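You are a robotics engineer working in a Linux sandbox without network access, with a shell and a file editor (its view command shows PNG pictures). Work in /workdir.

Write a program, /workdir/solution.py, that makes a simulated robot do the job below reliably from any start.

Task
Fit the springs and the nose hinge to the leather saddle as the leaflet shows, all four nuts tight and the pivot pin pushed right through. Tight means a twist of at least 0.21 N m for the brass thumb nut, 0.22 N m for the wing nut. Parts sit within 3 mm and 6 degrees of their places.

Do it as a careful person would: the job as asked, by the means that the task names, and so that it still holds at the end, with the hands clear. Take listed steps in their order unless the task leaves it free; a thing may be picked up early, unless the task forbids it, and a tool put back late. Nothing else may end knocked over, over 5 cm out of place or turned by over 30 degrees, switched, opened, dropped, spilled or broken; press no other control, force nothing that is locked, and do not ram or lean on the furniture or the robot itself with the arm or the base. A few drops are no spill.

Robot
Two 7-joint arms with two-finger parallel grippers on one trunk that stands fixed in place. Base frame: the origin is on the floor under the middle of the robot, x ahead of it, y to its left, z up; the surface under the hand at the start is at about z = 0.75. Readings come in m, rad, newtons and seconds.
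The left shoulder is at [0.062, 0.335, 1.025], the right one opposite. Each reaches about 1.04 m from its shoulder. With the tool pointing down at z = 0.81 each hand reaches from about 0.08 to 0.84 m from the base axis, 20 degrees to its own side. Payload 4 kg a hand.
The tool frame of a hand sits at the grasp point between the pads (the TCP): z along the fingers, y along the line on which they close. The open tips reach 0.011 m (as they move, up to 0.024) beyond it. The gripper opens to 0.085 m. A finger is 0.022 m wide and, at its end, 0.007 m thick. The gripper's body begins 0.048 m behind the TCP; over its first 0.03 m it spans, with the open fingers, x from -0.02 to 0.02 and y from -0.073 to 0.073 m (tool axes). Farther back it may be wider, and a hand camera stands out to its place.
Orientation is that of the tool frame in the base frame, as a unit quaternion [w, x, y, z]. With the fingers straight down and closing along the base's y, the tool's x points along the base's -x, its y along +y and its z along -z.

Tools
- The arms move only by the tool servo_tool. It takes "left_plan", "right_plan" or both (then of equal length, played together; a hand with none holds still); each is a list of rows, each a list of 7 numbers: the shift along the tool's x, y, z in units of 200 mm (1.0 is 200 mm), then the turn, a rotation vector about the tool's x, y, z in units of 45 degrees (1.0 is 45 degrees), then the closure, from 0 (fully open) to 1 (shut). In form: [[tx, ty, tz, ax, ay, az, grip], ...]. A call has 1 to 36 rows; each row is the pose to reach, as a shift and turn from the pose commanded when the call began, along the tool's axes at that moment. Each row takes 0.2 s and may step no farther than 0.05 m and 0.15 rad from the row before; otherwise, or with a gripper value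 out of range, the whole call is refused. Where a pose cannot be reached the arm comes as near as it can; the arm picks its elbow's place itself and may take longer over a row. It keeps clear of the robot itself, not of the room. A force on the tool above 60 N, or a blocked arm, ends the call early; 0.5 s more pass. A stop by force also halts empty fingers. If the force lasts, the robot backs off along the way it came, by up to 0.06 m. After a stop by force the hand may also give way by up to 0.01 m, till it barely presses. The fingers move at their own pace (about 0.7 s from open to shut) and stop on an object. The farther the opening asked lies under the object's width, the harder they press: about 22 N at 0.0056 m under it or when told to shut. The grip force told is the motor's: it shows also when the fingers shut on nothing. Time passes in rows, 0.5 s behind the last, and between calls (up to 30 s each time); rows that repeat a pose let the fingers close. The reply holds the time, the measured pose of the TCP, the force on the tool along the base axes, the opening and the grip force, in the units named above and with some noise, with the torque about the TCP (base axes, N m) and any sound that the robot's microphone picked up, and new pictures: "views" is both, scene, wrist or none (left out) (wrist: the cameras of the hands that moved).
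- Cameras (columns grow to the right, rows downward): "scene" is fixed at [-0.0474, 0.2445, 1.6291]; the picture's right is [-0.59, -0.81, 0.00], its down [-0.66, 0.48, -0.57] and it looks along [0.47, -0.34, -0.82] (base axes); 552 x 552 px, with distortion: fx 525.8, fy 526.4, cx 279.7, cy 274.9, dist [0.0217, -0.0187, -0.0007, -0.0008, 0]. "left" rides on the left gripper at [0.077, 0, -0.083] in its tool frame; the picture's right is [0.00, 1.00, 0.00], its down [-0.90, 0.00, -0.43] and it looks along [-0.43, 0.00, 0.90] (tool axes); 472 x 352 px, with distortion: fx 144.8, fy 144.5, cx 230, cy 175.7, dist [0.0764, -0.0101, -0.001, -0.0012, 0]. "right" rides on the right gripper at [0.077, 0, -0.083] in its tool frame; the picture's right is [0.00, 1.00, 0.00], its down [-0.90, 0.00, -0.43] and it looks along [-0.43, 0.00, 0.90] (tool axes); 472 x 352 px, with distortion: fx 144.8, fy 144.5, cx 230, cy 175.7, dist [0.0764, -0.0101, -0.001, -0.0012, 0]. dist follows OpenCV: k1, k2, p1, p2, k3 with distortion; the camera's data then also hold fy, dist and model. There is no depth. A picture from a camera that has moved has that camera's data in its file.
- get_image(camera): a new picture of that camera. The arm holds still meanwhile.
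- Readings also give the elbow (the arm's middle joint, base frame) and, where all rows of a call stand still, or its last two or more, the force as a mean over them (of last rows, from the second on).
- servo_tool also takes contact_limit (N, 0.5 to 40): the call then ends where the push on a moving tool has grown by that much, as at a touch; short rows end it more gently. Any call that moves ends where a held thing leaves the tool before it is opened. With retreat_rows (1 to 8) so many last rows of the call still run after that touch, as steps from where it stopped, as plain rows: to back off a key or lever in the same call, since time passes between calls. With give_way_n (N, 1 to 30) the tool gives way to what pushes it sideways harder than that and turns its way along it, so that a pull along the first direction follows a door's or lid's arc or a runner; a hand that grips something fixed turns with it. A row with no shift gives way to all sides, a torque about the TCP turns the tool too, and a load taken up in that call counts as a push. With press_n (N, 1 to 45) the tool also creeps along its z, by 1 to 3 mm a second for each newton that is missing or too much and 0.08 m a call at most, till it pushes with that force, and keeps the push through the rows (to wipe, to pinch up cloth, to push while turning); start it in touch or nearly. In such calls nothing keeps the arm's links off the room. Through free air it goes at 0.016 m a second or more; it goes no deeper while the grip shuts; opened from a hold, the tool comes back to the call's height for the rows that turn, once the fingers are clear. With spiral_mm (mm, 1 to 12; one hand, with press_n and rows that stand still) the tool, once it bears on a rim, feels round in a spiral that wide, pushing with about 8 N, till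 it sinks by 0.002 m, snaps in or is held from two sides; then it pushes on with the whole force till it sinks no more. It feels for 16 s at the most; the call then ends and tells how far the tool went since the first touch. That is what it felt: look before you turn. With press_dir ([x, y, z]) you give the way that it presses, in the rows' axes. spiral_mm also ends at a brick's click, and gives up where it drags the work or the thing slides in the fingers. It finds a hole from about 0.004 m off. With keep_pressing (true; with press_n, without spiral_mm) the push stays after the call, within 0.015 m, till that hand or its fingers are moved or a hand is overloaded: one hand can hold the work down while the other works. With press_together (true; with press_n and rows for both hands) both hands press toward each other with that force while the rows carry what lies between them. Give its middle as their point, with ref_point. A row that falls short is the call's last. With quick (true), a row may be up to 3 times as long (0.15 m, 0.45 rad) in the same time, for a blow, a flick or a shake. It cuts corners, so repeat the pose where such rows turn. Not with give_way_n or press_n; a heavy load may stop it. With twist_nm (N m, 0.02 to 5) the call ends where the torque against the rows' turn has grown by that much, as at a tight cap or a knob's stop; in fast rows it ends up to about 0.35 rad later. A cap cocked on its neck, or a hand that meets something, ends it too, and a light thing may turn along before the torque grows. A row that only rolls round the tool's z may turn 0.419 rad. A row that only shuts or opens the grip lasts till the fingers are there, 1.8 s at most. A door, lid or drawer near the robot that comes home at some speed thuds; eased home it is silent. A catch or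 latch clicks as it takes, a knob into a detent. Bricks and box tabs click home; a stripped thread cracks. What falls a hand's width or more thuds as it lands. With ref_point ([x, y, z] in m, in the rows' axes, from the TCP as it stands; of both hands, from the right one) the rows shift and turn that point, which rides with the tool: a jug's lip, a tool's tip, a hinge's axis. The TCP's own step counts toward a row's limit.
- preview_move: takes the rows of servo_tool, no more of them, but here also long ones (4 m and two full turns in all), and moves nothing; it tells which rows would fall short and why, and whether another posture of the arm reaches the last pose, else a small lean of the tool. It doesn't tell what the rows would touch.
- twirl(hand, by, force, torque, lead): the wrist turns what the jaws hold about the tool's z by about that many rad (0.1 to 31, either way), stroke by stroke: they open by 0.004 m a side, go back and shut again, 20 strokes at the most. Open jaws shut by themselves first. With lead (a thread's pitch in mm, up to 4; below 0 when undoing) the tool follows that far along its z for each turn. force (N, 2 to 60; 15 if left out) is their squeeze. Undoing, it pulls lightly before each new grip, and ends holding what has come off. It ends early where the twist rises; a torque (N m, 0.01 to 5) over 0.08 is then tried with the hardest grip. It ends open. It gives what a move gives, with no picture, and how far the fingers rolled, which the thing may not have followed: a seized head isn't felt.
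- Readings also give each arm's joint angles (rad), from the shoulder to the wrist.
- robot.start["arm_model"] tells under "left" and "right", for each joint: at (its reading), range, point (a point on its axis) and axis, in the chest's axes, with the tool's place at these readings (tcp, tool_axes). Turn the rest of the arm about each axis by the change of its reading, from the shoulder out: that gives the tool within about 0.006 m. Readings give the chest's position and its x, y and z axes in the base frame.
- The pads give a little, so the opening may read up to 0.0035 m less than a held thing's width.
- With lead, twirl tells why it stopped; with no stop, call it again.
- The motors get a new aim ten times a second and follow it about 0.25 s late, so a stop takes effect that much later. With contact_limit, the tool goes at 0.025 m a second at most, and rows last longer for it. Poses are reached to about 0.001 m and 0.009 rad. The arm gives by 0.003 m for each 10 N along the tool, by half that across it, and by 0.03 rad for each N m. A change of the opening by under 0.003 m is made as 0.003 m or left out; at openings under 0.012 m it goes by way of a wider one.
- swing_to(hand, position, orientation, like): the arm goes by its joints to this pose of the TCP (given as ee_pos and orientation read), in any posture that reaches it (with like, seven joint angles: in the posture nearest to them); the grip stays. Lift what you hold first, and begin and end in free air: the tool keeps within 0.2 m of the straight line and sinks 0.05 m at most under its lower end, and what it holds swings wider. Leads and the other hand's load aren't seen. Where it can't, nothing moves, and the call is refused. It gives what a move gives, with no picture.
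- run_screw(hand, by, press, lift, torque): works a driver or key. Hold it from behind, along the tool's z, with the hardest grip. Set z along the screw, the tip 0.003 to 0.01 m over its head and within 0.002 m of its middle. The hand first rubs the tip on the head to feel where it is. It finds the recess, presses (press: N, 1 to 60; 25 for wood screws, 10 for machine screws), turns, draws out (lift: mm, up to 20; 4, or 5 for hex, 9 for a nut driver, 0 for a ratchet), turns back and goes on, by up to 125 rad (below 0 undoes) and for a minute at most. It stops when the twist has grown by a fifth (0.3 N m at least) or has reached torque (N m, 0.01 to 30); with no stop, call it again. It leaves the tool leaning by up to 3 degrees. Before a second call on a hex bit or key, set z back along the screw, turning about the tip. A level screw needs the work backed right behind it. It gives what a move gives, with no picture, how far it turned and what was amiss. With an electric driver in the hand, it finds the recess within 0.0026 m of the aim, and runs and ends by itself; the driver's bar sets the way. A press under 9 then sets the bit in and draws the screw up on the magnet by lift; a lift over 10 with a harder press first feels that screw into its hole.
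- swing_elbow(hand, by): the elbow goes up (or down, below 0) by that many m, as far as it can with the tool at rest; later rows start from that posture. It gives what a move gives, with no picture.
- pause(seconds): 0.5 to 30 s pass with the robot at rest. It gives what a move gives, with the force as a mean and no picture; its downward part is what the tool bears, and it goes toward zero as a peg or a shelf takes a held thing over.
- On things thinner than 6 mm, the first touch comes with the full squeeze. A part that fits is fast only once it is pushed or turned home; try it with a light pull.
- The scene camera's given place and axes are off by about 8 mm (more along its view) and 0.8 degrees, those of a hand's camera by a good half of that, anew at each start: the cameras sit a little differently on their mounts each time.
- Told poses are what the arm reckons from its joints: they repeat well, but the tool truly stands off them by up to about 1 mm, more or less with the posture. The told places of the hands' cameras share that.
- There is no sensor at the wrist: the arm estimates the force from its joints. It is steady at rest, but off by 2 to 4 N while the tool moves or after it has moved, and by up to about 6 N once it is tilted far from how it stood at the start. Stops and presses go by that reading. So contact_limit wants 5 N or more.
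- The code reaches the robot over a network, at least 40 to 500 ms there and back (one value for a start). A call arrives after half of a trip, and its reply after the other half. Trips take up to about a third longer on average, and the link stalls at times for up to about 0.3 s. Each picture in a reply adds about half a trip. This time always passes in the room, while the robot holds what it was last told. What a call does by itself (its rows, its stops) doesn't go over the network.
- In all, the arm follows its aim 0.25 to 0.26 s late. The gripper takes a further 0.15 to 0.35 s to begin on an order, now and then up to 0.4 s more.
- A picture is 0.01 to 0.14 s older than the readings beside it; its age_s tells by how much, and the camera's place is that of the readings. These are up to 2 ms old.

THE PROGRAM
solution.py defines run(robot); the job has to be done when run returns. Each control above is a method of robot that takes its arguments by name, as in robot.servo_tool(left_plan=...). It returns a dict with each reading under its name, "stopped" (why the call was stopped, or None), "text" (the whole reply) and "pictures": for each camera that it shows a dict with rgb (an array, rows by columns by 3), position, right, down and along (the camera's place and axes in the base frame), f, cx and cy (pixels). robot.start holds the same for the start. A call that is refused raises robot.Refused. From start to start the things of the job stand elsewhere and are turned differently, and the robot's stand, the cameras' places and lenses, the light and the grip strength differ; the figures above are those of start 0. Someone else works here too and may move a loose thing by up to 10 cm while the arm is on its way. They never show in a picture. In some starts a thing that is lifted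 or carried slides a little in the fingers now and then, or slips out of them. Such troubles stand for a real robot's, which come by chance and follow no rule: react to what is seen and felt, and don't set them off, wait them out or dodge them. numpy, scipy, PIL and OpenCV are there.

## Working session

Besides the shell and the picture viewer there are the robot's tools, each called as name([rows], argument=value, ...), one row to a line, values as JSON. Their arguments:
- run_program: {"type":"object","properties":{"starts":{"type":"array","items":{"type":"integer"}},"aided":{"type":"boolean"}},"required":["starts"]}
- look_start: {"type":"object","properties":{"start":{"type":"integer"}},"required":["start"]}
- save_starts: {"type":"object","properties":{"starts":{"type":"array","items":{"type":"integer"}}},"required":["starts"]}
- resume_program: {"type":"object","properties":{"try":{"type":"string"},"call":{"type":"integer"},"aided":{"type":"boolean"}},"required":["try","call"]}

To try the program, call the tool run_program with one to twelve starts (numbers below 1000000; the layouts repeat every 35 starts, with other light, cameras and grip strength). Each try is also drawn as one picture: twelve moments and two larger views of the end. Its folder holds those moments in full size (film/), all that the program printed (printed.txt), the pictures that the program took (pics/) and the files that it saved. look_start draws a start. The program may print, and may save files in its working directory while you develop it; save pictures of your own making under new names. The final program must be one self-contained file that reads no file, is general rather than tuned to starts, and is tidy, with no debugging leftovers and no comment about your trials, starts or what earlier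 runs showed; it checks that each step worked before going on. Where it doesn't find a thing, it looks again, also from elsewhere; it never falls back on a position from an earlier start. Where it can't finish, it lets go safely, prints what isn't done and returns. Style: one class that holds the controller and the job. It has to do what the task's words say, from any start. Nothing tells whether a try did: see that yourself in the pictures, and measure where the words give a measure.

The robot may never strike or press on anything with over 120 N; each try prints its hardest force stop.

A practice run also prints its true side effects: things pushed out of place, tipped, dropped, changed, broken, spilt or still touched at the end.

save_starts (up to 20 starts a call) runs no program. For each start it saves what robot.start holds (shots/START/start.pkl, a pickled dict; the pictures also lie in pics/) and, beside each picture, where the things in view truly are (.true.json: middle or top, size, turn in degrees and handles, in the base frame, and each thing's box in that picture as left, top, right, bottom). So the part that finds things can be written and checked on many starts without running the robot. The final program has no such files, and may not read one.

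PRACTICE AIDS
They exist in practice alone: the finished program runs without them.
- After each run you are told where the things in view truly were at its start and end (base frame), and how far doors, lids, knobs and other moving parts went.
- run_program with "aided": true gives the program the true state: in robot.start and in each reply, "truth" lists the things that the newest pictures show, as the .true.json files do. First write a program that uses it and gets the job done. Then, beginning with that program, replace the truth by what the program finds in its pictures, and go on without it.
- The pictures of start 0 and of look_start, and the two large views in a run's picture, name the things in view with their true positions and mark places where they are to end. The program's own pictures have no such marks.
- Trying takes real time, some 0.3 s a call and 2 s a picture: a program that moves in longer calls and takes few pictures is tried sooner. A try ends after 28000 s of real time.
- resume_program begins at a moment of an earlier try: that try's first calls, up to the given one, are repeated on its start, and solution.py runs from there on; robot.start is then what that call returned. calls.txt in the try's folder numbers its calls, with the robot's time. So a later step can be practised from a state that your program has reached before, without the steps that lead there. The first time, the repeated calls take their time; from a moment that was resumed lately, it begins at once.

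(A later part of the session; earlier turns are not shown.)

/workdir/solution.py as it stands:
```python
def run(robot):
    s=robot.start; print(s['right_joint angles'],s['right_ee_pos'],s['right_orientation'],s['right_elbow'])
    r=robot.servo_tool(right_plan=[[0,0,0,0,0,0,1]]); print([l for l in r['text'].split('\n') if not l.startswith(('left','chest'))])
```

```bash
cd /workdir && cat src/f_job.py
```

```text
# ---------------------------------------------------------------- the job

SURVEY = [(-90, 20, -130), (-50, -10, -40), (-70, 50, 60), (-170, 210, 90), (30, 230, 90), (30, 430, 90), (-170, 430, 90)]
CLOSE_UPS = [(-80, 60), (-80, -60), (0, 0)]
PECKS = [0 * X] + [apply(turn(Z, degrees), ring * MM * X) for ring in (1, 2, 3) for degrees in range(0, 360, 60 // ring)]
ATTEMPTS = 12


class SaddleFitter:
    """Drives both arms through the leaflet. A step that goes wrong raises RuntimeError and is then tried anew."""

    def __init__(self, robot):
        self.robot, self.readings = robot, robot.start
        self.setbacks = (RuntimeError, robot.Refused)
        self.seats, self.things, self.outline = leaflet_steps(), [], None
        self.arms = [Record(**vars(arm_figures(robot.start, side)), opening=FULL_OPENING, load=None, parked=False,
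                            mount=np.eye(4), grey=np.ones(3), saddle=None) for side in SIDES]
        for arm in self.arms:
            arm.aim = self.measured(arm)

    # ------------------------------------------------------------ single moves

    def reading(self, arm, name):
        return np.array(self.readings[f'{arm.side}_{name}'])

    def measured(self, arm):
        pose = shift(self.reading(arm, 'ee_pos'))
        pose[:3, :3] = Rotation.from_quat(np.roll(self.reading(arm, 'orientation'), -1)).as_matrix()
        return pose

    def take_in(self, arm, reply, aim):
        """Notes a reply and the pose that the hand now holds; returns whether the call ran to its end."""
        self.readings, arm.parked = reply, False
        astray = np.abs(step_between(aim, self.measured(arm))).max() > 6
        arm.aim = self.measured(arm) if reply['stopped'] or astray else aim
        if 'left the tool' in (reply['stopped'] or ''):
            self.readings = self.robot.pause(seconds=1)
        if arm.load and self.reading(arm, 'grip_width') < 2 * MM:
            part, arm.load = arm.load.part, None
            part.pose, part.lost = shift(*arm.aim[:2, 3], TABLE), True
            raise RuntimeError(f'the {part.kind.name} slipped out of the fingers')
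        if astray and not reply['stopped']:
            raise RuntimeError(f'the {arm.side} hand did not get where it was sent')
        return not reply['stopped']

    def play(self, arm, steps, openings, **limits):
        rows = [[*(step / [200, 200, 200, 45, 45, 45]).tolist(), float(np.clip(1 - opening / FULL_OPENING, 0, 1))]
                for step, opening in zip(np.array(steps), openings)]
        reply = self.robot.servo_tool(**{f'{arm.side}_plan': rows}, **limits)
        begin, arm.opening = arm.aim, openings[-1]
        arrived = self.take_in(arm, reply, begin @ nudge(steps[-1]))
        if "on the row's line" in (reply['stopped'] or ''):
            way = steps[-1][:3]
            arm.aim = begin @ nudge(steps[-1] * (step_between(begin, arm.aim)[:3] @ way) / max(way @ way, 1e-6))
        return arrived

    def glide(self, arm, step, stride=45, sweep=8, **limits):
        """Makes a step in even rows of at most stride mm and sweep degrees; returns whether nothing stopped it."""
        begin, step = arm.aim, np.array(step, float)
        count = int(np.ceil(max(np.linalg.norm(step[:3]) / stride, np.linalg.norm(step[3:]) / sweep, 1)))
        for done in range(0, count, 36):
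            steps = [np.r_[step_between(arm.aim, begin @ nudge(step * i / count))[:3], step[3:] * (i - done) / count]
                     for i in range(done + 1, min(done + 36, count) + 1)]
            if not self.play(arm, steps, [arm.opening] * len(steps), **limits):
                return False
        return True

    def move(self, arm, pose, stride=20):
        step = step_between(arm.aim, pose)
        if np.abs(step).max() > 0.05 and not self.glide(arm, step, stride):
            raise RuntimeError(f'the {arm.side} hand was stopped on its way')

    def push(self, arm, pose, stride=1, force=5):
        """Feels the way to a pose in a straight line; returns how far short of it the hand stays."""
        way, short = unit(pose[:3, 3] - arm.aim[:3, 3]), np.inf
        while True:
            arrived = self.glide(arm, step_between(arm.aim, pose), stride, contact_limit=force)
            before, short = short, (pose[:3, 3] - self.measured(arm)[:3, 3]) @ way
            if arrived or before - short < 0.3 * MM:
                return short

    def set_opening(self, arm, opening):
        if opening != arm.opening:
            self.play(arm, np.zeros((1, 6)), [opening])
        return self.reading(arm, 'grip_width')

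    def roll(self, arm, pose, sense, sweep=23, **limits):
        """Turns the hand about its own axis, in one sense, to the bearing and the height of a pose."""
        change = inverse(arm.aim) @ pose
        degrees = (sense * heading(change[:, 0]) + 55) % 360 - 55
        return degrees < 1 or self.glide(arm, [0, 0, change[2, 3] / MM, 0, 0, sense * degrees], sweep=sweep, **limits)

    # ------------------------------------------------------------ getting about

    def scene(self, arm, but=None):
        """Everything on the table, where this arm knows it to be."""
        carried = arm.load and arm.load.part
        fitted = [(SADDLE, np.eye(4))] + [(seat.kind, seat.pose) for seat in self.seats if seat.filled]
        return ([thing for thing in self.things if thing is not but and thing is not carried and not thing.lost]
                + [Record(kind=part_kind, pose=arm.saddle @ pose, loose=False) for part_kind, pose in fitted])

    def travel(self, arm, pose, roll_room=0):
        """Takes the hand to a pose on the lowest way that clears everything."""
        points = cloud_of(self.scene(arm))

        def clear(path, margin):
            return all(room_round(each, self.reading(arm, 'grip_width'), points, arm.load) > margin for each in path)

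        step = step_between(arm.aim, pose)
        if (np.linalg.norm(step[:3]) < 200 and np.linalg.norm(step[3:]) < 25 and not roll_room
                and clear(line(arm.aim, pose, 8), 0.02)):
            return self.move(arm, pose)
        for level in np.arange(min(arm.aim[2, 3], pose[2, 3]), TABLE + 0.45, 0.025):
            begin, end = at_level(arm, arm.aim, level), at_level(arm, pose, level, roll_room)
            goal = posture(arm, end, roll_room)
            if goal is None or not clear([begin, *line(begin, end, 16)], 0.03):
                continue
            self.move(arm, begin, 30)
            joints = np.degrees(self.reading(arm, 'joint angles')) * arm.signs
            if clear([tool_at(arm, each) for each in np.linspace(joints, goal, 30)], 0.024):
                reply = self.robot.swing_to(
                    hand=arm.side, position=end[:3, 3].tolist(), like=np.radians(goal * arm.signs).tolist(),
                    orientation=np.roll(Rotation.from_matrix(end[:3, :3]).as_quat(), 1).tolist())
                if not self.take_in(arm, reply, end):
                    raise RuntimeError(f'the {arm.side} arm was stopped on its way')
                return self.move(arm, pose, 12)
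        raise RuntimeError(f'the {arm.side} arm finds no free way')

    def park(self, arm):
        if not arm.parked:
            self.travel(arm, tool_pose([0.33, 0.58 * SIDES[arm.side], TABLE + 0.27], 90 * SIDES[arm.side]))
            arm.parked = True

    def make_room_for(self, arm):
        for other in self.arms:
            if other is not arm:
                self.park(other)

    # ------------------------------------------------------------ looking

    def look(self, arm):
        picture = self.robot.get_image(camera=arm.side)['pictures'][arm.side]
        arm.view = hand_view(picture, arm, self.measured(arm), self.reading(arm, 'grip_width'))
        return arm.view

    def look_from(self, arm, poses):
        """Pictures from the given tool poses, or from as near above them as there is room."""
        self.make_room_for(arm)
        points, views = cloud_of(self.scene(arm)), []
        for pose in poses:
            options = (reachable(arm, raised(pose, lift)) for lift in np.arange(0, 0.25, 0.02))
            pose = next((each for each in options
                         if each is not None and room_round(each, FULL_OPENING, points) > 0.032), None)
            if pose is not None:
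                self.travel(arm, pose)
                self.play(arm, np.zeros((1, 6)), [FULL_OPENING])
                views.append(self.look(arm))
        if not views:
            raise RuntimeError(f'the {arm.side} hand finds no place to look from')
        return views

    def look_at(self, arm, point, height=0.1, spin=0):
        yaw = heading(point - arm.shoulder) + spin
        return self.look_from(arm, [tool_pose(point + height * Z, yaw) @ shift(x * MM, y * MM, 0) for x, y in CLOSE_UPS])

    def look_over(self, arm, stations, spin=0):
        side = SIDES[arm.side]
        return self.look_from(arm, [arm.saddle @ tool_pose([x * MM, y * MM * side, 0.225], (yaw + spin) * side) @ shift(-0.077 * X)
                                    for x, y, yaw in stations])

    def learn_camera(self, arm):
        """Finds how the hand's camera sits and where the saddle is; returns the pictures taken for that."""
        for spin in (0, 30, -30):
            views = self.look_over(arm, SURVEY[:3], spin)
            outcome = calibrate(views, arm.saddle) or calibrate(views, rough_saddle(views))
            if outcome:
                arm.mount, arm.saddle = outcome
                arm.grey = colour_cast(views, arm.saddle)
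                return [hand_view(view.picture, arm, view.tool, view.opening) for view in views]
        raise RuntimeError('the saddle is not to be seen')

    def survey(self):
        """Finds the saddle and all that lies round it."""
        views = [hand_view(self.robot.start['pictures'][arm.side], arm, arm.aim, FULL_OPENING) for arm in self.arms]
        saddle, views = rough_saddle(views), []
        for arm in self.arms:
            arm.saddle = saddle
        for arm in self.arms:
            views += self.learn_camera(arm) + self.look_over(arm, SURVEY[3:])
        self.take_stock(views)
        self.outline = cv2.convexHull(np.float32(cloud_of(self.scene(self.arms[0]))[1:, :2]))[:, 0]

    def take_stock(self, views):
        """Keeps the loose things that are still in their places, and seeks the others on the table and on the saddle."""
        wanted = [LEAFLET, BOARD, BOARD] + [seat.kind for seat in self.seats if not seat.filled]
        earlier, self.things = self.things, [thing for thing in self.things if thing.kind is PEG]
        for thing in earlier:
            near = best_views(views, middle_of(thing)) or views
            if thing.kind in wanted and not thing.lost and fit(thing.kind, thing.pose, near, [2] * 6).score > 0.25:
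                wanted.remove(thing.kind)
                self.things.append(thing)
        known, (x, y) = self.scene(self.arms[0]), self.arms[0].saddle[:2, 3]
        found = search_all(views, (x - 0.35, x + 0.3, y - 0.6, y + 0.6), wanted, known, on_saddle=bool(earlier))
        self.things += [thing_at(each.kind, each.pose) for each in found]
        boards = [thing for thing in self.things if thing.kind is BOARD]
        if boards:
            self.things.append(thing_at(RAILS, find_rails(views, boards).pose))

    def survey_again(self, spin):
        views = []
        for arm in self.arms:
            views += self.look_over(arm, SURVEY[:1], spin)
            self.track_saddle(arm, views[-1])
            views += self.look_over(arm, SURVEY[1:], spin)
        self.take_stock(views)

    def track_saddle(self, arm, view):
        """Brings the saddle's pose up to date; a hand that sees too little of it looks again from higher up."""
        before, saddle = arm.saddle, refine_saddle(view, arm.saddle)
        if saddle is None:
            self.move(arm, at_level(arm, arm.aim, TABLE + 0.27))
            view = self.look(arm)
            saddle = refine_saddle(view, rough_saddle([view]))
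        if saddle is None:
            raise RuntimeError('the saddle is not to be seen')
        for each in self.arms:
            each.saddle = saddle @ inverse(before) @ each.saddle

    def locate(self, arm, part, spin):
        """Measures a part and its neighbours from close by; a part that is gone is first sought round its last place."""
        if part.lost:
            views = self.look_at(arm, np.r_[middle_of(part)[:2], TABLE], 0.2, spin)
            found = search_all(views, around(middle_of(part), 0.17), [part.kind], self.scene(arm, part))
            if not found or found[0].score < 0.25:
                self.things = [thing for thing in self.things if thing is not part]
                raise RuntimeError(f'the {part.kind.name} is nowhere near its last place')
            part.pose, part.lost = found[0].pose, False
        views = self.look_at(arm, middle_of(part), 0.1, spin)
        for thing in self.things:
            near = np.linalg.norm(middle_of(thing) - middle_of(part)) < 0.1 + thing.kind.radius
            if near and thing is not part and (thing.kind.grips or thing.kind is BOARD) and not thing.lost:
                seen = fit(thing.kind, thing.pose, views, (2, 2, 1, 1, 1, 3) if thing.loose else (3, 3, 0.01, 0.01, 0.01, 1))
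                thing.pose = seen.pose if seen.score > 0.2 else thing.pose
        others = self.scene(arm, part)
        found = pinpoint(part, [masking(view, [thing for thing in others if thing.kind.grips]) for view in views], others)
        part.lost = found.score < 0.2
        if part.lost:
            raise RuntimeError(f'the {part.kind.name} is no longer where it was')
        part.steady = part.doubted and np.linalg.norm(middle_of(found) - middle_of(part)) < MM
        part.pose, part.doubted = found.pose, False

    def is_seated(self, arm, seat, views):
        """Whether pictures show a part at its seat."""
        others = [thing for thing in self.scene(arm) if thing.kind.grips and not thing.loose]
        views = [masking(view, others) for view in views]
        goal = arm.saddle @ seat.pose
        seen = fit(seat.kind, goal, views, (1, 1, 2, 3, 3, 3))
        return (seen.score > 0.15 and np.linalg.norm(middle_of(seen) - apply(goal, seat.kind.middle)) < 3 * MM
                and angle_between(seen.pose[:3, 2], goal[:3, 2]) < 6)

    # ------------------------------------------------------------ handling parts

    def best_plan(self, part, goals_for, seat, favourite):
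        plans = [plan_transfer(arm, part, goals_for(arm), self.scene(arm, part), seat) for arm in self.arms]
        return min(filter(None, plans), key=lambda plan: plan.cost + 30 * (plan.arm is not favourite), default=None)

    def plan_for(self, part, seat, favourite):
        """A way to bring a part to its seat or, failing that, to lay it down so that it is handier."""
        plan = seat and self.best_plan(part, lambda arm: seat_goals(arm, seat), seat, favourite)
        able = [arm for arm in self.arms if seat and reaches_seat(arm, seat)] or self.arms
        others = self.scene(favourite, part)
        upright = ON_SIDE if part.kind is PIN else np.eye(4)
        halfway = [(part.kind.rests[1], self.arms)] if part.pose[2, 2] < -0.3 and not part.kind.reversible else []
        for attitude, arms in ((upright, able), (upright, self.arms), *halfway, (part.pose, self.arms)):
            if not plan:
                spots = free_spots(part.kind, others, self.outline, arms, middle_of(part))
                goals = handy_goals(part.kind, resting_goals(part.kind, attitude, spots), others, arms)
                plan = self.best_plan(part, lambda arm: goals, None, favourite)
        return plan

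    def prepare(self, part, seat, spin):
        """Looks at a part with the hand that is to take it, and plans; what is in the way gets moved first."""
        arm = min(self.arms, key=lambda arm: np.linalg.norm(middle_of(part) - arm.shoulder))
        plan = None if part.lost else self.plan_for(part, seat, arm)
        for _ in self.arms:
            arm = plan.arm if plan else arm
            self.locate(arm, part, spin)
            plan = self.plan_for(part, seat, arm)
            for neighbour in neighbours_of(part, self.scene(arm, part)):
                plan = plan or self.plan_for(neighbour, None, arm)
            if plan and plan.arm is arm:
                return plan
        raise RuntimeError(f'there is no way to take the {part.kind.name}')

    def take(self, plan):
        arm, part, hold = plan.arm, plan.part, plan.hold
        out = way_out(plan.pick)
        self.travel(arm, shift(0.065 * out) @ plan.pick)
        self.set_opening(arm, hold.width + plan.spare)
        self.move(arm, shift(0.035 * out) @ plan.pick, 10)
        if not part.steady and has_moved(part, self.look(arm)):
            part.doubted = True
            raise RuntimeError(f'the {part.kind.name} seems to have moved')
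        if self.push(arm, plan.pick, 2) > 2 * MM:
            raise RuntimeError(f'the fingers met something beside the {part.kind.name}')
        if not hold.least - 4 * MM < self.set_opening(arm, 0) < hold.width + 3 * MM:
            self.set_opening(arm, hold.width + plan.spare)
            raise RuntimeError(f'the fingers did not close properly on the {part.kind.name}')
        plan.ideal, plan.grasp = plan.grasp, plan.grasp @ nudge(step_between(plan.pick, self.measured(arm)) * [1, 0, 1, 0, 0, 0])
        arm.load = plan
        if part.kind is WASHER and part.pose[2, 2] > 0.99 and hover_gap(part, self.scene(arm)) > 4 * MM:
            self.things.append(thing_at(PEG, shift(*middle_of(part)[:2], TABLE)))
        self.move(arm, shift(0.035 * out) @ plan.pick, 7)

    def let_go(self, arm):
        load, arm.load = arm.load, None
        self.set_opening(arm, load.hold.width + 8 * MM)
        self.move(arm, shift(0.03 * way_out(arm.aim)) @ arm.aim, 10)

    def check_load(self, arm, view):
        """Notes where a part has slid in the fingers."""
        load = arm.load
        if load.hold.sure:
            pose = view.tool @ inverse(load.grasp)
            seen = part_in_hand(load.part.kind, pose, view)
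            if seen is not None:
                load.grasp = inverse(seen) @ view.tool

    def put_down(self, arm, goal):
        load = arm.load
        self.travel(arm, raised(goal @ load.grasp, 0.03))
        self.check_load(arm, self.look(arm))
        self.move(arm, raised(goal @ load.grasp, 0.02), 10)
        short = self.push(arm, raised(goal @ load.grasp, -8 * MM))
        load.part.pose = raised(goal, short - 8 * MM)
        self.let_go(arm)

    def lay_aside(self, arm):
        """Puts a held part down on a free spot, as nearly as can be the way it hangs."""
        load, others = arm.load, self.scene(arm)
        spots = free_spots(load.part.kind, others, self.outline, [arm], arm.aim[:3, 3])
        goals = [goal for attitude in (load.goal, load.pick @ inverse(load.ideal))
                 for goal in resting_goals(load.part.kind, attitude, spots)]
        _, goal, _ = best_goal(arm, load.hold, load.grasp, goals, surroundings(others, None), None)
        if goal is None:
            raise RuntimeError(f'there is no place for the {load.part.kind.name}')
        self.put_down(arm, goal)

    def insert(self, arm, seat, goal):
        """Feels a held part into its seat, trying to all sides where it is blocked; returns how deep it went."""
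        load = arm.load
        beyond, leeway = (4 * MM, 3 * MM) if seat.kind is PIN else (0, 2 * MM) if load.fall else (2 * MM, 1.8 * MM)
        height = seat.length + MM
        for offset in PECKS:
            self.move(arm, goal @ shift(offset + (height + 3 * MM) * Z) @ load.grasp, 5)
            short = self.push(arm, goal @ shift(offset + (load.fall - beyond) * Z) @ load.grasp) - beyond
            if short < leeway:
                return
            height = load.fall + short
            self.move(arm, shift(3 * MM * goal[:3, 2]) @ arm.aim, 5)
        self.move(arm, goal @ shift((height + 3 * MM) * Z) @ load.grasp, 5)
        self.move(arm, goal @ shift((seat.length + 12 * MM) * Z) @ load.grasp, 5)
        raise RuntimeError(f'the {seat.name} does not go in')

    def fit_part(self, arm):
        load = arm.load
        seat, place = load.seat, inverse(arm.saddle) @ load.goal
        hover = place @ shift((seat.length + 12 * MM) * Z)
        self.travel(arm, arm.saddle @ hover @ load.grasp, ROLL_ROOM if seat.twist else 0)
        view = self.look(arm)
        self.check_load(arm, view)
        self.track_saddle(arm, view)
        if np.abs(step_between(arm.aim, arm.saddle @ hover @ load.grasp)).max() > 12:
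            raise RuntimeError('the saddle or the part has moved too far')
        goal = arm.saddle @ place
        if seat.twist:
            goal = self.start_nut(arm, seat, goal)
        else:
            self.insert(arm, seat, goal)
            if seat.kind is HINGE:
                self.wedge_hinge(arm, goal)
            self.let_go(arm)
            load.part.pose = goal
            if not (self.is_seated(arm, seat, [self.look(arm)])
                    or self.is_seated(arm, seat, self.look_at(arm, middle_of(load.part)))):
                raise RuntimeError(f'the {seat.name} is not in its place')
        self.things = [thing for thing in self.things if thing is not load.part]
        seat.filled, seat.done = True, not seat.twist
        if seat.twist:
            self.tighten(arm, seat, goal @ load.ideal)

    def wedge_hinge(self, arm, goal):
        """The hinge is nose-heavy; drawn toward the nose, its holes catch on the studs and it stays level."""
        self.move(arm, raised(arm.aim, MM))
        self.move(arm, shift(-1.8 * MM * goal[:3, 0]) @ arm.aim)
        self.move(arm, raised(arm.aim, -MM))

    # ------------------------------------------------------------ nuts

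    def start_nut(self, arm, seat, goal):
        """Feels a held nut onto its stud, gives it a first turn and lets go; returns the pose it then has."""
        load, top = arm.load, -np.inf
        beside = 3.5 * MM * load.grasp[:3, 1]
        for offset in [beside, *PECKS]:
            self.move(arm, goal @ shift(offset + (seat.length + 4 * MM) * Z) @ load.grasp, 5)
            height = self.push(arm, goal @ shift(offset + (seat.length - 7 * MM) * Z) @ load.grasp)
            top = max(top, height)
            if MM < height < top - 1.2 * MM:
                break
            self.move(arm, goal @ shift(offset + (seat.length + 4 * MM) * Z) @ load.grasp, 5)
        else:
            raise RuntimeError(f'the {seat.name} does not find the thread')
        nut = raised(arm.aim @ inverse(load.grasp), -0.7 * MM)
        poses = [screwed(nut, degrees) for degrees in np.linspace(0, FIRST_TURN, 32)]
        steps = [step_between(arm.aim, pose @ load.grasp) for pose in poses[:16]]
        self.play(arm, steps, [0] * 16)
        steps = [step_between(arm.aim, pose @ load.grasp) for pose in poses[16:]]
        self.play(arm, steps, [0] * 16)
        arm.load = None
        self.set_opening(arm, STROKES[seat.kind.name][1])
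        return raised(poses[-1], 0.7 * MM)

    def tighten(self, arm, seat, pose):
        """Runs a started nut down, stroke by stroke, from the tool pose at which the first turn ended."""
        stroke, opening = STROKES[seat.kind.name]
        width = seat.kind.grips[0].width
        to_go = seat.length - 2 * MM - PITCH * FIRST_TURN / 360
        while to_go > (-1 if seat.kind is THUMB_NUT else -5) * MM:
            self.move(arm, pose)
            self.roll(arm, pose @ turn(Z, -stroke), -1)
            if abs(self.set_opening(arm, 0) - width) > 5 * MM:
                self.set_opening(arm, opening)
                raise RuntimeError(f'the fingers lost the {seat.name}')
            pose = raised(pose, -np.clip(to_go, 0, PITCH * stroke / 360))
            to_go -= PITCH * stroke / 360
            while not seat.done and not self.roll(arm, pose, 1, 23 if to_go > MM else 6, twist_nm=0.35):
                seat.done = seat.kind is WING_NUT and to_go < 2 * MM and self.wrench(arm)
            self.set_opening(arm, opening)
            if seat.done:
                break
        if seat.kind is THUMB_NUT:
            seat.done = self.pinch_tight(arm, seat, pose)
        self.move(arm, raised(arm.aim, 0.035), 10)
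        if not seat.done:
            raise RuntimeError(f'the {seat.name} does not get tight')

    def wrench(self, arm):
        """Turns on in small steps; returns whether the twist at rest rose well over what is asked."""
        for _ in range(16):
            self.play(arm, np.tile([0, 0, 0, 0, 0, 3.0], (3, 1)), [0] * 3)
            if self.reading(arm, 'moment')[2] > 0.55:
                return True
        return False

    def pinch_tight(self, arm, seat, pose):
        """Turns a seated round nut as hard as the pads can; returns whether that is more than is asked."""
        for torque in (1.45 * seat.twist, 1.2 * seat.twist, 1.05 * seat.twist):
            self.move(arm, shift(pose[:3, 3] - arm.aim[:3, 3]) @ arm.aim)
            self.readings = self.robot.twirl(hand=arm.side, by=3, force=60, torque=torque, lead=PITCH / MM)
            arm.aim, arm.opening = self.measured(arm), self.reading(arm, 'grip_width')
            if 'rose to the torque' in self.readings['text']:
                return True
        return False

    # ------------------------------------------------------------ the whole

    def withdraw(self):
        """Frees and lifts both hands after a setback."""
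        for arm in self.arms:
            try:
                if arm.aim[2, 3] < TABLE + 0.2:
                    self.move(arm, shift(0.03 * way_out(arm.aim)) @ arm.aim, 10)
                if arm.load:
                    self.lay_aside(arm)
            except self.setbacks as setback:
                print(f'While withdrawing: {setback}.')

    def advance(self, seat, attempt):
        """One step toward filling a seat."""
        spin = (0, 0, 30, -30)[attempt % 4]
        parts = [thing for thing in self.things if thing.kind is seat.kind]
        if not parts:
            return self.survey_again(spin)
        place = (self.arms[0].saddle @ seat.pose)[:3, 3]
        part = min(parts, key=lambda part: (part.tries // 4, not part.tries, np.linalg.norm(middle_of(part) - place)))
        part.tries += 1
        plan = self.prepare(part, seat, spin)
        self.take(plan)
        if plan.seat:
            self.fit_part(plan.arm)
        else:
            self.put_down(plan.arm, plan.goal)

    def fill(self, seat):
        for attempt in range(ATTEMPTS):
            try:
                self.advance(seat, attempt)
            except self.setbacks as setback:
                print(f'{seat.name}: {setback}.')
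                self.withdraw()
            if seat.filled:
                return
        raise RuntimeError(f'the {seat.name} could not be fitted')

    def work(self):
        try:
            self.survey()
            for seat in self.seats:
                self.fill(seat)
            for arm in self.arms:
                self.park(arm)
        except self.setbacks as setback:
            print(f'Giving up: {setback}.')
            self.withdraw()
        missing = [seat.name for seat in self.seats if not seat.done]
        print('Not done: ' + ', '.join(missing) + '.' if missing else 'All parts are fitted and all four nuts are tight.')


def run(robot):
    SaddleFitter(robot).work()
```

```bash
cd /workdir && cat tail.py dev.py ed.py build.sh lg.sh sm.sh
```

```text
# ================= development wrapper (not part of the final program)
import pickle, time, traceback, base64
np.set_printoptions(suppress=True, linewidth=200, precision=1)
KINDS={k.name:k for k in list(globals().values()) if isinstance(k,Record) and hasattr(k,'grips')}
TN={'leather washer':'thick leather washer','spacer':'hinge spacer','spring':'coil spring','cross bar':'spring cross bar','thumb nut':'brass thumb nut'}
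LOG=open('log.txt','w'); DEV=Record(calls=0,clock=0,truth=[],pics=0,t0=time.time()); _print=print
def log(*a): _print(f'{DEV.calls} {DEV.clock:.0f}',*a,file=LOG,flush=True)
def print(*a): log('!!',*a)
class Spy:
    def __init__(s,r): s.r=r; s.start=r.start; s.Refused=r.Refused
    def __getattr__(s,n):
        def call(**k):
            if time.time()-DEV.t0>5400: raise TimeoutError('dev time cap')
            DEV.calls+=1; r=getattr(s.r,n)(**k); DEV.clock=r.get('clock',DEV.clock)
            if r.get('truth'): DEV.truth=r['truth']
            if r['stopped'] and "row's line" not in r['stopped']: log('  stop',n,r['stopped'][:150])
            if n=='twirl': log('  twirl',k['torque'],[l for l in r['text'].split('\n') if not l.startswith(('left','right','chest','clock'))])
            return r
        return call
def err(kind,pose):
    L=[t for t in DEV.truth if t['name']==TN.get(kind.name,kind.name)]; m=apply(pose,kind.middle)
    if not L: return ''
    t=min(L,key=lambda t:np.linalg.norm(t['centre']-m)); return f"err{(m-t['centre'])*1e3} truetilt {t.get('tilt')}"
SHOTS=open('views.pkl','wb')
def keep(tag,**k): pickle.dump(dict(k,tag=tag,call=DEV.calls),SHOTS); SHOTS.flush()
_fit=fit; _pih=part_in_hand; _pin=pinpoint
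def fit(kind,pose,views,slack,*a,**k):
    r=_fit(kind,pose,views,slack,*a,**k); who=traceback.extract_stack(limit=3); name=who[-2].name if who[-2].name!='<genexpr>' else who[-3].name
    if name in('has_moved','is_seated','part_in_hand'):
        if name=='is_seated': log('  fit',name,f'{r.score:.2f}',step_between(pose@shift(kind.middle),r.pose@shift(kind.middle)),'pic',DEV.pics)
        keep(name,kind=kind.name,guess=pose,pose=r.pose,score=r.score,pics=[v.n for v in views])
    return r
def part_in_hand(kind,pose,view):
    r=_pih(kind,pose,view); keep('inhand',kind=kind.name,guess=pose,pose=r,pics=[view.n],tool=view.tool)
    log('  inhand',None if r is None else np.r_[(apply(r,kind.middle)-apply(pose,kind.middle))@view.tool[:3,:3]*1e3,angle_between(r[:3,2],pose[:3,2])],'pic',DEV.pics); return r
def pinpoint(part,views,others):
    r=_pin(part,views,others); log('  pinpoint',part.kind.name,f'{r.score:.2f}',middle_of(r)*1e3,f'tilt {angle_between(r.pose[:3,2],Z):.0f}',err(r.kind,r.pose),'pic',DEV.pics)
    keep('pinpoint',kind=r.kind.name,guess=part.pose,pose=r.pose,score=r.score,pics=[v.n for v in views],others=[(t.kind.name,t.pose,t.loose) for t in others]); return r
class Dev(SaddleFitter):
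    def look(s,arm):
        v=super().look(arm); DEV.pics+=1; v.n=DEV.pics
        keep('view',n=v.n,picture=v.picture,side=arm.side,mount=arm.mount,grey=arm.grey,tool=v.tool,opening=float(v.opening),saddle=arm.saddle,truth=DEV.truth); return v
    def survey(s):
        if STATE:
            st=pickle.loads(base64.b64decode(STATE)); s.outline=st['outline']; s.things=[thing_at(KINDS[n],p) for n,p in st['things']]
            for a,d in zip(s.arms,st['arms']): vars(a).update(d)
            for seat in s.seats[:st['k']]: seat.filled=seat.done=True
            for a in s.arms: s.look(a)
        else: super().survey()
        log('survey',len(s.things),[(a.saddle[:2,3]*1e3) for a in s.arms],f'real {time.time()-DEV.t0:.0f}')
    def fill(s,seat):
        k=[x is seat for x in s.seats].index(True)
        if seat.done: return
        if k>=STOP: raise RuntimeError('dev stop')
        pickle.dump(dict(k=k,calls=DEV.calls,clock=DEV.clock,outline=s.outline,things=[(t.kind.name,t.pose) for t in s.things],arms=[{n:v for n,v in vars(a).items() if n!='view'} for a in s.arms]),open(f'state{k}.pkl','wb'))
        log('SEAT',k,seat.name,f'real {time.time()-DEV.t0:.0f}'); super().fill(seat)
    def take(s,p):
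        log('  plan',p.part.kind.name,p.arm.side,'seat' if p.seat else f'down {p.goal[:3,3]*1e3} {angle_between(p.goal[:3,2],Z):.0f}',f'tilt {angle_between(p.pick[:3,2],-Z):.0f}/{angle_between((p.goal@p.grasp)[:3,2],-Z):.0f} cost {p.cost:.0f} spare {p.spare*1e3:.0f} fall {p.fall*1e3:.0f}',p.grasp[:3,3]*1e3)
        super().take(p); log('  held',f"{s.reading(p.arm,'grip_width')*1e3:.1f}",s.reading(p.arm,'gripper_force'))
    def push(s,arm,pose,*a,**k):
        c=DEV.calls; r=super().push(arm,pose,*a,**k); log('  push',traceback.extract_stack(limit=2)[0].name,f'short {r*1e3:.1f} calls {DEV.calls-c}',s.reading(arm,'contact_force')); return r
    def track_saddle(s,arm,view):
        b=arm.saddle; super().track_saddle(arm,view); log('  saddle',step_between(b,arm.saddle)[[0,1,5]])
    def wrench(s,arm):
        c=DEV.calls; r=super().wrench(arm); log('  wrench',r,DEV.calls-c,s.reading(arm,'moment')[2]); return r
def run(robot):
    try: Dev(Spy(robot)).work()
    except Exception: print(traceback.format_exc()[-900:])
    log('END',f'real {time.time()-DEV.t0:.0f}')
import os; os.environ["OMP_NUM_THREADS"]=os.environ["OPENBLAS_NUM_THREADS"]="1"
import pickle,glob,sys,time,os
for f in sorted(glob.glob('/workdir/src/*.py')): exec(compile(open(f).read(),f,'exec'))
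from mont import mont
np.set_printoptions(suppress=True,linewidth=200,precision=2)
def rawview(p):
    T=shift(p['position']); T[:3,:3]=Rotation.from_matrix(np.c_[p['right'],p['down'],p['along']]).as_matrix()
    return Record(pose=T,lens=np.array([[p['f'],0,p['cx']],[0,p['fy'],p['cy']],[0,0,1]]),distortion=np.array(p['dist'],float),rgb=p['rgb'])
def tcp(r,h):
    T=shift(r[h+'_ee_pos']); T[:3,:3]=Rotation.from_quat(r[h+'_orientation'],scalar_first=True).as_matrix(); return T
def start(i): return pickle.load(open(f'/workdir/shots/{i}/start.pkl','rb'))
def survey(run,cache=True):
    f=f'/workdir/runs/{run}/cal.pkl'
    S=pickle.load(open(f'/workdir/runs/{run}/shots.pkl','rb')); vs=[]
    for s in S:
        v=hand_view(s,Record(side=s['hand'],mount=np.eye(4),grey=np.ones(3)),s['pose'],s['width']); v.tag=s['tag']; vs.append(v)
    if cache and os.path.exists('/workdir/cache/'+run): cal=pickle.load(open('/workdir/cache/'+run,'rb'))
    else:
        T=rough_saddle(vs[:2]); cal={h:calibrate([v for v in vs if v.side==h and v.tag in (0,1,2)],T) for h in SIDES}
        os.makedirs('/workdir/cache',exist_ok=True); pickle.dump(cal,open('/workdir/cache/'+run,'wb'))
    for v in vs: v.pose=v.told@cal[v.side][0]
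    for h in SIDES:
        g=colour_cast([v for v in vs if v.side==h and v.tag in(0,1,2)],cal[h][1])
        for v in vs:
            if v.side==h: v.classes=colour_classes(v.smooth,g)
    tr=[]
    for s in S:
        for t in s['truth'] or []:
            if not any(o['name']==t['name'] and np.linalg.norm(np.array(o['centre'])-t['centre'])<.005 for o in tr): tr.append(t)
    return vs[2:],cal,tr

TN={'leather washer':'thick leather washer','spacer':'hinge spacer','spring':'coil spring','cross bar':'spring cross bar','thumb nut':'brass thumb nut'}
def match(p,tr):
    L=[t for t in tr if t['name']==TN.get(p.kind.name,p.kind.name)]
    if not L: return None
    return min(L,key=lambda t:np.linalg.norm(np.array(t['centre'])-middle_of(p)))
def draw(v,p,size=200,text=''):
    body,T=p.kind.body,p.pose
    idx=visible_edges(body,apply(inverse(T),v.pose[:3,3])); P=apply(T,body.points[idx]); px=project(v,P); P=P[in_picture(v,px,0)]; px=px[in_picture(v,px,0)]
    if not len(px): return np.zeros((size,size,3),np.uint8)
    c=(px.min(0)+px.max(0))/2; k=size/(np.ptp(px,axis=0).max()+14); M=np.array([[k,0,size/2-k*c[0]],[0,k,size/2-k*c[1]]])
    im=cv2.warpAffine(v.picture['rgb'],M,(size,size),flags=cv2.INTER_CUBIC)
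    for q,ok in zip(px*k+M[:,2],is_shown(v,P,px)): cv2.circle(im,tuple(np.round(q*8).astype(int)),6,(0,120,255) if ok else (255,0,255),-1,cv2.LINE_AA,3)
    cv2.putText(im,text,(2,12),0,.42,(0,0,0),3); cv2.putText(im,text,(2,12),0,.42,(255,255,0)); return im
KINDS={k.name:k for k in list(globals().values()) if isinstance(k,Record) and hasattr(k,'grips')}
def parts_of(run): return [Record(kind=KINDS[n],pose=T,score=sc) for n,T,sc in pickle.load(open('/workdir/cache/'+run+'.parts','rb'))]
def records(run):
    R=[]; f=open(f'/workdir/runs/{run}/views.pkl','rb')
    try:
        while True: R.append(Record(**pickle.load(f)))
    except Exception: pass
    return R
def view_of(R,n):
    r=[r for r in R if r.tag=='view' and r.n==n][0]; v=hand_view(r.picture,r,r.tool,r.opening); v.n=n; v.truth=r.truth; v.saddle=r.saddle; return v
def part_of(r): return Record(kind=KINDS[r.kind],pose=r.pose)
def crop(v,point,half=30,size=240,text=''):
    c=project(v,np.array(point)*MM); k=size/2/half; im=cv2.warpAffine(v.picture['rgb'],np.array([[k,0,size/2-k*c[0]],[0,k,size/2-k*c[1]]]),(size,size),flags=cv2.INTER_CUBIC)
    cv2.putText(im,text or str(getattr(v,'n','')),(2,12),0,.42,(255,255,0)); return im
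def rec_at(R,tag,pic): return [r for r in R if r.tag==tag and r.pics[-1]==pic]
def fitter(run,k):
    "offline controller in the state before seat k"
    s=start(int(run.split('start')[1])%35); F=SaddleFitter(Record(start=s,Refused=KeyError)); st=pickle.load(open(f'/workdir/runs/{run}/state{k}.pkl','rb')); R=records(run)
    F.outline=st['outline']; F.things=[thing_at(KINDS[n],p) for n,p in st['things']]
    for a,d in zip(F.arms,st['arms']): vars(a).update(d); a.view=view_of(R,[r.n for r in R if r.tag=='view' and r.side==a.side][0])
    for x in F.seats[:k]: x.filled=x.done=True
    return F,R
def say(p): return 'None' if not p else f"{p.arm.side} {'seat' if p.seat else 'down%.0f'%angle_between(p.goal[:3,2],Z)} w{p.hold.width*1e3:.0f} tilt {angle_between(p.pick[:3,2],-Z):.0f}/{angle_between((p.goal@p.grasp)[:3,2],-Z):.0f} side {np.degrees(np.arcsin(p.pick[2,1])):.0f} c{p.cost:.0f} sp{p.spare*1e3:.0f}"
def sub(f,a,b,n=1):
    f='/workdir/'+({'a':'src/a_geom.py','b':'src/b_parts.py','c':'src/c_arm.py','d':'src/d_vision.py','e':'src/e_plan.py','f':'src/f_job.py'}.get(f,f))
    s=open(f).read(); assert a in s,(f,a); open(f,'w').write(s.replace(a,b,n))
def redef(f,name,new):
    import re,glob
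    f=glob.glob(f'/workdir/src/{f}_*.py')[0]; s=open(f).read()
    m=re.search(r'^( *)def '+name+r'\(.*?\n(?=\n+ {0,4}(?:def|#|@|class)(?<!     def)|\n\n[A-Z]|\Z)' if 0 else r'^( *)def '+name+r'\(',s,re.M); assert m,name
    ind=len(m.group(1)); e=re.compile(r'\n+(?= {0,%d}\S)|\n*\Z'%ind).search(s,m.end())
    open(f,'w').write(s[:m.start()]+new.strip('\n')+s[e.start():] if new else s[:m.start()]+s[e.end():])
#!/bin/bash
# ./build.sh -> final; ./build.sh dev [STOP]; ./build.sh dev STOP RUN SEAT -> resume state
cd /workdir; cat src/*.py > solution.py
[ "$1" = dev ] || exit 0
cat tail.py >> solution.py; echo "STOP=${2:-99}" >> solution.py
if [ -n "$3" ]; then echo "STATE='$(base64 -w0 runs/$3/state$4.pkl)'" >> solution.py
python3 -c "
import pickle; s=pickle.load(open('runs/$3/state$4.pkl','rb')); print('calls',s['calls'],'clock',s['clock'])
print([l for l in open('runs/$3/calls.txt') if str(s['clock']) in l][:4])"
else echo "STATE=None" >> solution.py; fi
#!/bin/bash
# lg.sh RUN [from-regex] : compact log
sed -n "/${2:-.}/,\$p" runs/$1/log.txt | sed -e 's/-0\. /0 /g; s/-0\.\]/0]/; s/0\. /0 /g; s/leather //; s/truetilt/tt/' | tr -s ' ' | cut -c1-190
#!/bin/bash
# sm.sh NNN : setbacks of all runs of a batch
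for d in runs/$1_*; do echo "== ${d#runs/} grip $(grep -m1 held $d/log.txt | awk '{print $5}') $(tail -1 $d/log.txt)"; grep -E '!!|Error' $d/log.txt | grep -v "Not done" | sed -e 's/ [0-9]* !! / /; s/ on the / /; s/ stud//; s/leather //g; s/: the /: /' | cut -c1-${2:-110}; done
```

```bash
cd /workdir && ./sm.sh 031 150 | head -90; grep -n -i -m3 refus runs/031_start0/calls.txt; sed -n 100,104p runs/031_start0/calls.txt | cut -c1-250; cat /tmp/d7.py
```

```text
== 031_start0 grip 21.7 659 1714 END real 2314
310 wing nut front nose: right hand did not get where it was sent.
311 While withdrawing: right hand did not get where it was sent.
321 wing nut front nose: wing nut is no longer where it was.
331 wing nut front nose: wing nut is nowhere near its last place.
385 wing nut front nose: wing nut is no longer where it was.
395 wing nut front nose: wing nut is nowhere near its last place.
659 Giving up: wing nut front nose could not be fitted.
== 031_start1 grip 41.3 509 935 END real 1343
248 wing nut rear nose: it found no way there; nothing moved.
266 wing nut rear nose: wing nut is no longer where it was.
299 wing nut rear nose: it found no way there; nothing moved.
352 wing nut rear nose: there is no way to take the wing nut.
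371 wing nut rear nose: there is no way to take the wing nut.
390 wing nut rear nose: there is no way to take the wing nut.
409 wing nut rear nose: there is no way to take the wing nut.
508 Giving up: wing nut rear nose could not be fitted.
== 031_start11 grip 21.6 1486 3299 END real 4743
568 pivot block in the clevis: pivot block in the clevis does not go in.
571 While withdrawing: it found no way there; nothing moved.
581 pivot block in the clevis: pivot block is no longer where it was.
590 While withdrawing: right hand was stopped on its way.
623 pivot block in the clevis: saddle is not to be seen.
652 pivot block in the clevis: it found no way there; nothing moved.
833 pivot block in the clevis: pivot block in the clevis does not go in.
944 spring right long: spring is no longer where it was.
954 spring right long: spring is nowhere near its last place.
1485 Giving up: thumb nut right long could not be fitted.
== 031_start14 grip 41.2 542 1168 END real 1745
319 wing nut front nose: it found no way there; nothing moved.
344 wing nut front nose: fingers did not close properly on the wing nut.
355 wing nut front nose: wing nut is no longer where it was.
407 wing nut front nose: there is no way to take the wing nut.
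426 wing nut front nose: there is no way to take the wing nut.
445 wing nut front nose: there is no way to take the wing nut.
464 wing nut front nose: there is no way to take the wing nut.
483 wing nut front nose: there is no way to take the wing nut.
502 wing nut front nose: there is no way to take the wing nut.
521 wing nut front nose: there is no way to take the wing nut.
540 wing nut front nose: there is no way to take the wing nut.
541 Giving up: wing nut front nose could not be fitted.
== 031_start22 grip 26.8 657 1267 END real 1852
117 spacer rear nose: spacer slipped out of the fingers.
140 spacer rear nose: spacer seems to have moved.
268 wing nut rear nose: fingers did not close properly on the wing nut.
291 wing nut rear nose: fingers did not close properly on the wing nut.
314 wing nut rear nose: fingers did not close properly on the wing nut.
446 wing nut front nose: there is no way to take the wing nut.
465 wing nut front nose: there is no way to take the wing nut.
484 wing nut front nose: there is no way to take the wing nut.
503 wing nut front nose: there is no way to take the wing nut.
522 wing nut front nose: there is no way to take the wing nut.
541 wing nut front nose: there is no way to take the wing nut.
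560 wing nut front nose: there is no way to take the wing nut.
579 wing nut front nose: there is no way to take the wing nut.
598 wing nut front nose: there is no way to take the wing nut.
617 wing nut front nose: there is no way to take the wing nut.
636 wing nut front nose: there is no way to take the wing nut.
655 wing nut front nose: there is no way to take the wing nut.
656 Giving up: wing nut front nose could not be fitted.
== 031_start5 grip  
== 031_start7 grip 43.9 542 1070 END real 1661
306 wing nut front nose: it found no way there; nothing moved.
335 wing nut front nose: it found no way there; nothing moved.
388 wing nut front nose: there is no way to take the wing nut.
407 wing nut front nose: there is no way to take the wing nut.
426 wing nut front nose: there is no way to take the wing nut.
445 wing nut front nose: there is no way to take the wing nut.
464 wing nut front nose: there is no way to take the wing nut.
483 wing nut front nose: there is no way to take the wing nut.
502 wing nut front nose: there is no way to take the wing nut.
521 wing nut front nose: there is no way to take the wing nut.
540 wing nut front nose: there is no way to take the wing nut.
541 Giving up: wing nut front nose could not be fitted.
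== 031_start8 grip  
100 286.9 s servo_tool
101 288.7 s servo_tool
102 289.0 s get_image
103 291.5 s servo_tool
104 292.5 s servo_tool
import sys,cProfile,pstats,resource; sys.path.insert(0,'/workdir')
from dev import *
F,R=fitter('031_start7',0); vs=[view_of(R,n) for n in range(1,15)]
for v in vs: v.pose=v.told@[a for a in F.arms if a.side==v.side][0].mount
F.things=[]; pr=cProfile.Profile(); pr.enable(); F.take_stock(vs); pr.disable(); print(len(F.things),resource.getrusage(0).ru_maxrss>>10,'MB')
pstats.Stats(pr).sort_stats('tottime').print_stats(7)
```

```bash
cd /workdir && ./lg.sh 031_start11 "SEAT 7" | grep -v "push insert" | head -70; cat runs/031_start11/film.png >/dev/null; ls runs/031_start11
```

```text
385 981 SEAT 7 pivot block in the clevis real 1773
399 1005 pinpoint pivot block 0.35 [ 669.4 -348.7 772.6] tilt 84 err[-0.6 1.3 -1.4] tt 65 pic 63
399 1005 plan pivot block right seat tilt 34/50 cost 13 spare 14 fall 0 [-12.9 0 51.3]
406 1024 push take short -0.7 calls 1 [-0.7 0.3 0.4]
408 1027 held 24.1 21.7
413 1040 inhand [ 0 -0.7 -2.1 1.5] pic 65
413 1040 saddle [ 0.9 -2.3 -0.5]
568 1279 !! pivot block in the clevis: the pivot block in the clevis does not go in.
571 1282 !! While withdrawing: it found no way there; nothing moved.
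581 1301 pinpoint pivot block 0.05 [ 686.3 -340.3 761.9] tilt 90 err[ 96.3 81.7 -11.1] tt 90 pic 68
581 1301 !! pivot block in the clevis: the pivot block is no longer where it was.
585 1314 inhand None pic 69
587 1322 push put_down short -0.1 calls 1 [-0.4 0 0.1]
589 1326 stop servo_tool stopped in row 3 (right hand): the held thing left the tool; the commanded pose is now the measured one
590 1328 !! While withdrawing: the right hand was stopped on its way.
609 1362 pinpoint pivot block 0.56 [ 591.8 -421.4 773.1] tilt 90 err[1.8 0.6 0.1] tt 90 pic 75
609 1362 plan pivot block right seat tilt 20/70 cost 18 spare 14 fall 0 [-14.6 0 45.8]
614 1384 push take short -0.6 calls 1 [ 0.6 -0.7 -0.3]
616 1387 held 24.1 22.4
621 1402 inhand [ 1.7 -0.1 0.9 0.9] pic 77
623 1405 !! pivot block in the clevis: the saddle is not to be seen.
626 1421 inhand [-2.2 0.9 -0.4 1.1] pic 79
629 1431 push put_down short 7.4 calls 2 [ 1.1 -0.6 -1.2]
641 1457 pinpoint pivot block 0.60 [ 342.1 -169.2 763.1] tilt 90 err[1.1 0.8 0.1] tt 90 pic 82
641 1457 plan pivot block right seat tilt 20/70 cost 28 spare 14 fall 0 [-14.6 0 45.8]
648 1483 push take short 0.1 calls 1 [ 0.4 -0.1 -0.9]
650 1487 held 24.1 21.4
652 1489 !! pivot block in the clevis: it found no way there; nothing moved.
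655 1494 inhand [-1. 1.4 0.8 0.4] pic 84
658 1503 push put_down short 6.8 calls 2 [ 0.4 0.4 -1.8]
670 1528 pinpoint pivot block 0.58 [ 342.7 -170.2 763.1] tilt 90 err[1.7 0.8 0.1] tt 90 pic 87
670 1528 plan pivot block right seat tilt 30/60 cost 19 spare 14 fall 0 [-14.6 0 48.9]
677 1552 push take short 0.2 calls 1 [ 1. -0.2 -1.6]
679 1555 held 24.1 21.9
683 1573 inhand [ 0.8 -0.6 1.8 1.6] pic 89
683 1573 saddle [-0.3 -0.3 0.1]
833 1801 !! pivot block in the clevis: the pivot block in the clevis does not go in.
838 1821 inhand [-0.9 1.4 -1.7 0.4] pic 90
841 1831 push put_down short 7.6 calls 2 [ 1.5 -0.3 -1.2]
853 1855 pinpoint pivot block 0.56 [ 343.2 -169.4 763.1] tilt 90 err[1.2 0.6 0.1] tt 90 pic 93
853 1855 plan pivot block right seat tilt 30/60 cost 21 spare 14 fall 0 [-14.6 0 48.9]
860 1879 push take short -0.1 calls 1 [ 0 0.3 -0.9]
862 1883 held 24.1 22.1
866 1900 inhand [ 1. -0.4 1.8 2.1] pic 95
866 1900 saddle [ 0 -0.3 0 ]
895 1950 fit is_seated 0.44 [ 2.7 -0.5 -1.4 0.3 6.5 -0.2] pic 96
906 1968 fit is_seated 0.22 [ 1.2 -0.6 -0.5 0.4 -1.6 -0.3] pic 99
906 1968 SEAT 8 pivot pin through the clevis real 3293
915 1983 pinpoint pivot pin 0.42 [ 602. -340.1 778.7] tilt 90 err[ 2. 0.9 -1.3] tt 6 pic 102
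915 1983 plan pivot pin right seat tilt 0/15 cost -4 spare 14 fall 0 [18.3 0 61.2]
920 2000 push take short -0.3 calls 1 [ 0.5 -0.6 -0.2]
922 2003 held 16.8 21.7
926 2011 inhand [ 0.2 0.8 -0.4 0.2] pic 104
926 2011 saddle [-0.2 2.8 0.3]
933 2032 fit is_seated 0.35 [ 0.1 -1.4 -1.1 1.9 -3.6 -0.2] pic 105
933 2032 SEAT 9 spring on the right long stud real 3377
944 2059 pinpoint spring 0.20 [645.8 168.6 784. ] tilt 0 err[-0.2 -1.4 0 ] tt 0 pic 108
944 2059 !! spring on the right long stud: the spring is no longer where it was.
954 2073 !! spring on the right long stud: the spring is nowhere near its last place.
963 2096 pinpoint spring 0.21 [725.1 273.6 784. ] tilt 0 err[ 0.1 -1.4 0 ] tt 0 pic 114
963 2096 plan spring left seat tilt 10/10 cost -12 spare 14 fall 0 [-1.4 0 60 ]
968 2119 push take short -0.6 calls 1 [ 0.8 -1. 0.3]
970 2124 held 37.3 21.9
974 2135 inhand [-0.2 0.6 -0.6 0.7] pic 116
974 2135 saddle [-0.4 0.6 0 ]
982 2166 fit is_seated 0.26 [-0.2 -0.3 -3.5 0.1 -0.9 -0.7] pic 117
993 2183 fit is_seated 0.30 [ 0.1 -0.4 -1.5 0.3 0.1 -0.6] pic 120
993 2183 SEAT 10 spring on the left long stud real 3534
996 2190 saddle [ 0.1 -0.1 0 ]
1018 2240 saddle [-0.1 -0.3 0 ]
calls.txt
film
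film.png
log.txt
pics
printed.txt
solution.py
state0.pkl
state1.pkl
state10.pkl
state11.pkl
state12.pkl
state13.pkl
state14.pkl
state15.pkl
state16.pkl
state2.pkl
state3.pkl
state4.pkl
state5.pkl
state6.pkl
state7.pkl
state8.pkl
state9.pkl
views.pkl
```

```bash
cd /workdir && for r in 022 023 024 025; do echo == $r; grep -i -h -o ".\{0,60\}\(rose\|twist\|rolled\|stroke\).\{0,220\}" runs/${r}_start0/printed.txt runs/${r}_start0/log.txt 2>/dev/null | sort | uniq -c | head -8; done; grep -n "twirl" runs/02[345]_start0/solution.py | cut -c1-220; ./lg.sh 031_start11 "SEAT 5" | head -48
```

```text
== 022
== 023
      1 1011.1 ['fingers rolled: 0.017', 'strokes: 2', 'stopped: the twist at the wrist rose to the torque asked for'] 0.1 [-37.0]
      1 1020.8 ['fingers rolled: 1.501', 'strokes: 2'] 0.1 [-38.0]
      1 997.1 ['fingers rolled: 0.297', 'strokes: 2', 'stopped: the twist at the wrist rose to the torque asked for'] 0.0 [-36.0]
== 024
== 025
runs/023_start0/solution.py:278:        b.last=robot.twirl(hand=h,by=1.5,force=60,torque=tq,lead=1.25); print(b.last['clock'],odd(b.last),b.last['right_gripper_force'],nut())
216 544 SEAT 5 wing nut on the rear nose stud real 875
227 563 pinpoint wing nut 0.38 [ 411. -277.8 770.5] tilt 0 pic 53
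227 563 plan wing nut right seat tilt 0/0 cost -9 spare 14 fall 0 [0 0 26.9]
232 579 push take short -0.4 calls 1 [ 0 -0.7 0 ]
234 583 held 16.8 22.5
238 600 inhand [-0.7 1.6 -0.8 2.6] pic 55
238 600 saddle [ 0.7 0.5 -0.1]
241 606 push start_nut short 7.9 calls 2 [-0.7 -0.1 0 ]
245 613 push start_nut short 5.7 calls 2 [0.2 1. 0 ]
292 746 stop servo_tool stopped in row 28 (right hand): the torque grew by the amount asked; the commanded pose is now the measured one
297 754 wrench True 5 0.65
299 757 SEAT 6 wing nut on the front nose stud real 1356
311 780 pinpoint wing nut 0.39 [ 474.9 -289.7 770.5] tilt 0 pic 58
311 780 plan wing nut right seat tilt 0/0 cost -9 spare 14 fall 0 [0 0 26.9]
316 797 push take short -0.1 calls 1 [-0.5 0.1 0.6]
318 800 held 16.8 22.1
322 819 inhand [-0.5 0 -0.4 2.1] pic 60
322 819 saddle [-1. 0.4 -0.3]
325 825 push start_nut short 7.8 calls 2 [ 0.1 -0.2 -0.8]
329 832 push start_nut short 5.2 calls 2 [-0.2 0.7 0 ]
380 973 stop servo_tool stopped in row 4 (right hand): the torque grew by the amount asked; the commanded pose is now the measured one
383 978 wrench True 3 0.74
385 981 SEAT 7 pivot block in the clevis real 1773
399 1005 pinpoint pivot block 0.35 [ 669.4 -348.7 772.6] tilt 84 err[-0.6 1.3 -1.4] tt 65 pic 63
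399 1005 plan pivot block right seat tilt 34/50 cost 13 spare 14 fall 0 [-12.9 0 51.3]
406 1024 push take short -0.7 calls 1 [-0.7 0.3 0.4]
408 1027 held 24.1 21.7
413 1040 inhand [ 0 -0.7 -2.1 1.5] pic 65
413 1040 saddle [ 0.9 -2.3 -0.5]
416 1046 push insert short 23.6 calls 2 [ 0.2 1. -0.7]
420 1052 push insert short 23.5 calls 2 [-2. 1.7 -1.6]
424 1059 push insert short 23.7 calls 2 [-1.7 1.1 -1.2]
429 1066 push insert short 24.5 calls 3 [-0.9 1.3 -0.1]
433 1072 push insert short 25.0 calls 2 [-0.8 1.7 -1.3]
437 1078 push insert short 24.4 calls 2 [-1.1 2.1 -1.4]
441 1084 push insert short 24.3 calls 2 [-1.7 0.5 -1.2]
445 1091 push insert short 22.8 calls 2 [-0.7 1.8 -0.4]
449 1097 push insert short 22.6 calls 2 [-0.5 1.3 -1.5]
453 1103 push insert short 23.1 calls 2 [ 0 0.9 -1. ]
457 1109 push insert short 23.9 calls 2 [ 0.6 2. -1.2]
462 1116 push insert short 24.3 calls 3 [-1.8 0.8 -0.1]
466 1123 push insert short 24.7 calls 2 [-0.4 3.2 -0.6]
470 1128 push insert short 25.5 calls 2 [-1.5 0.2 -1. ]
474 1135 push insert short 25.6 calls 2 [-0.4 0.6 -1.3]
478 1141 push insert short 24.4 calls 2 [-0.9 1.4 -1.4]
482 1147 push insert short 24.1 calls 2 [-0.4 1.6 -1.2]
487 1155 push insert short 22.6 calls 3 [-1.7 1.2 -1.8]
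491 1162 push insert short 22.5 calls 2 [-0.7 1.2 -0.3]
```

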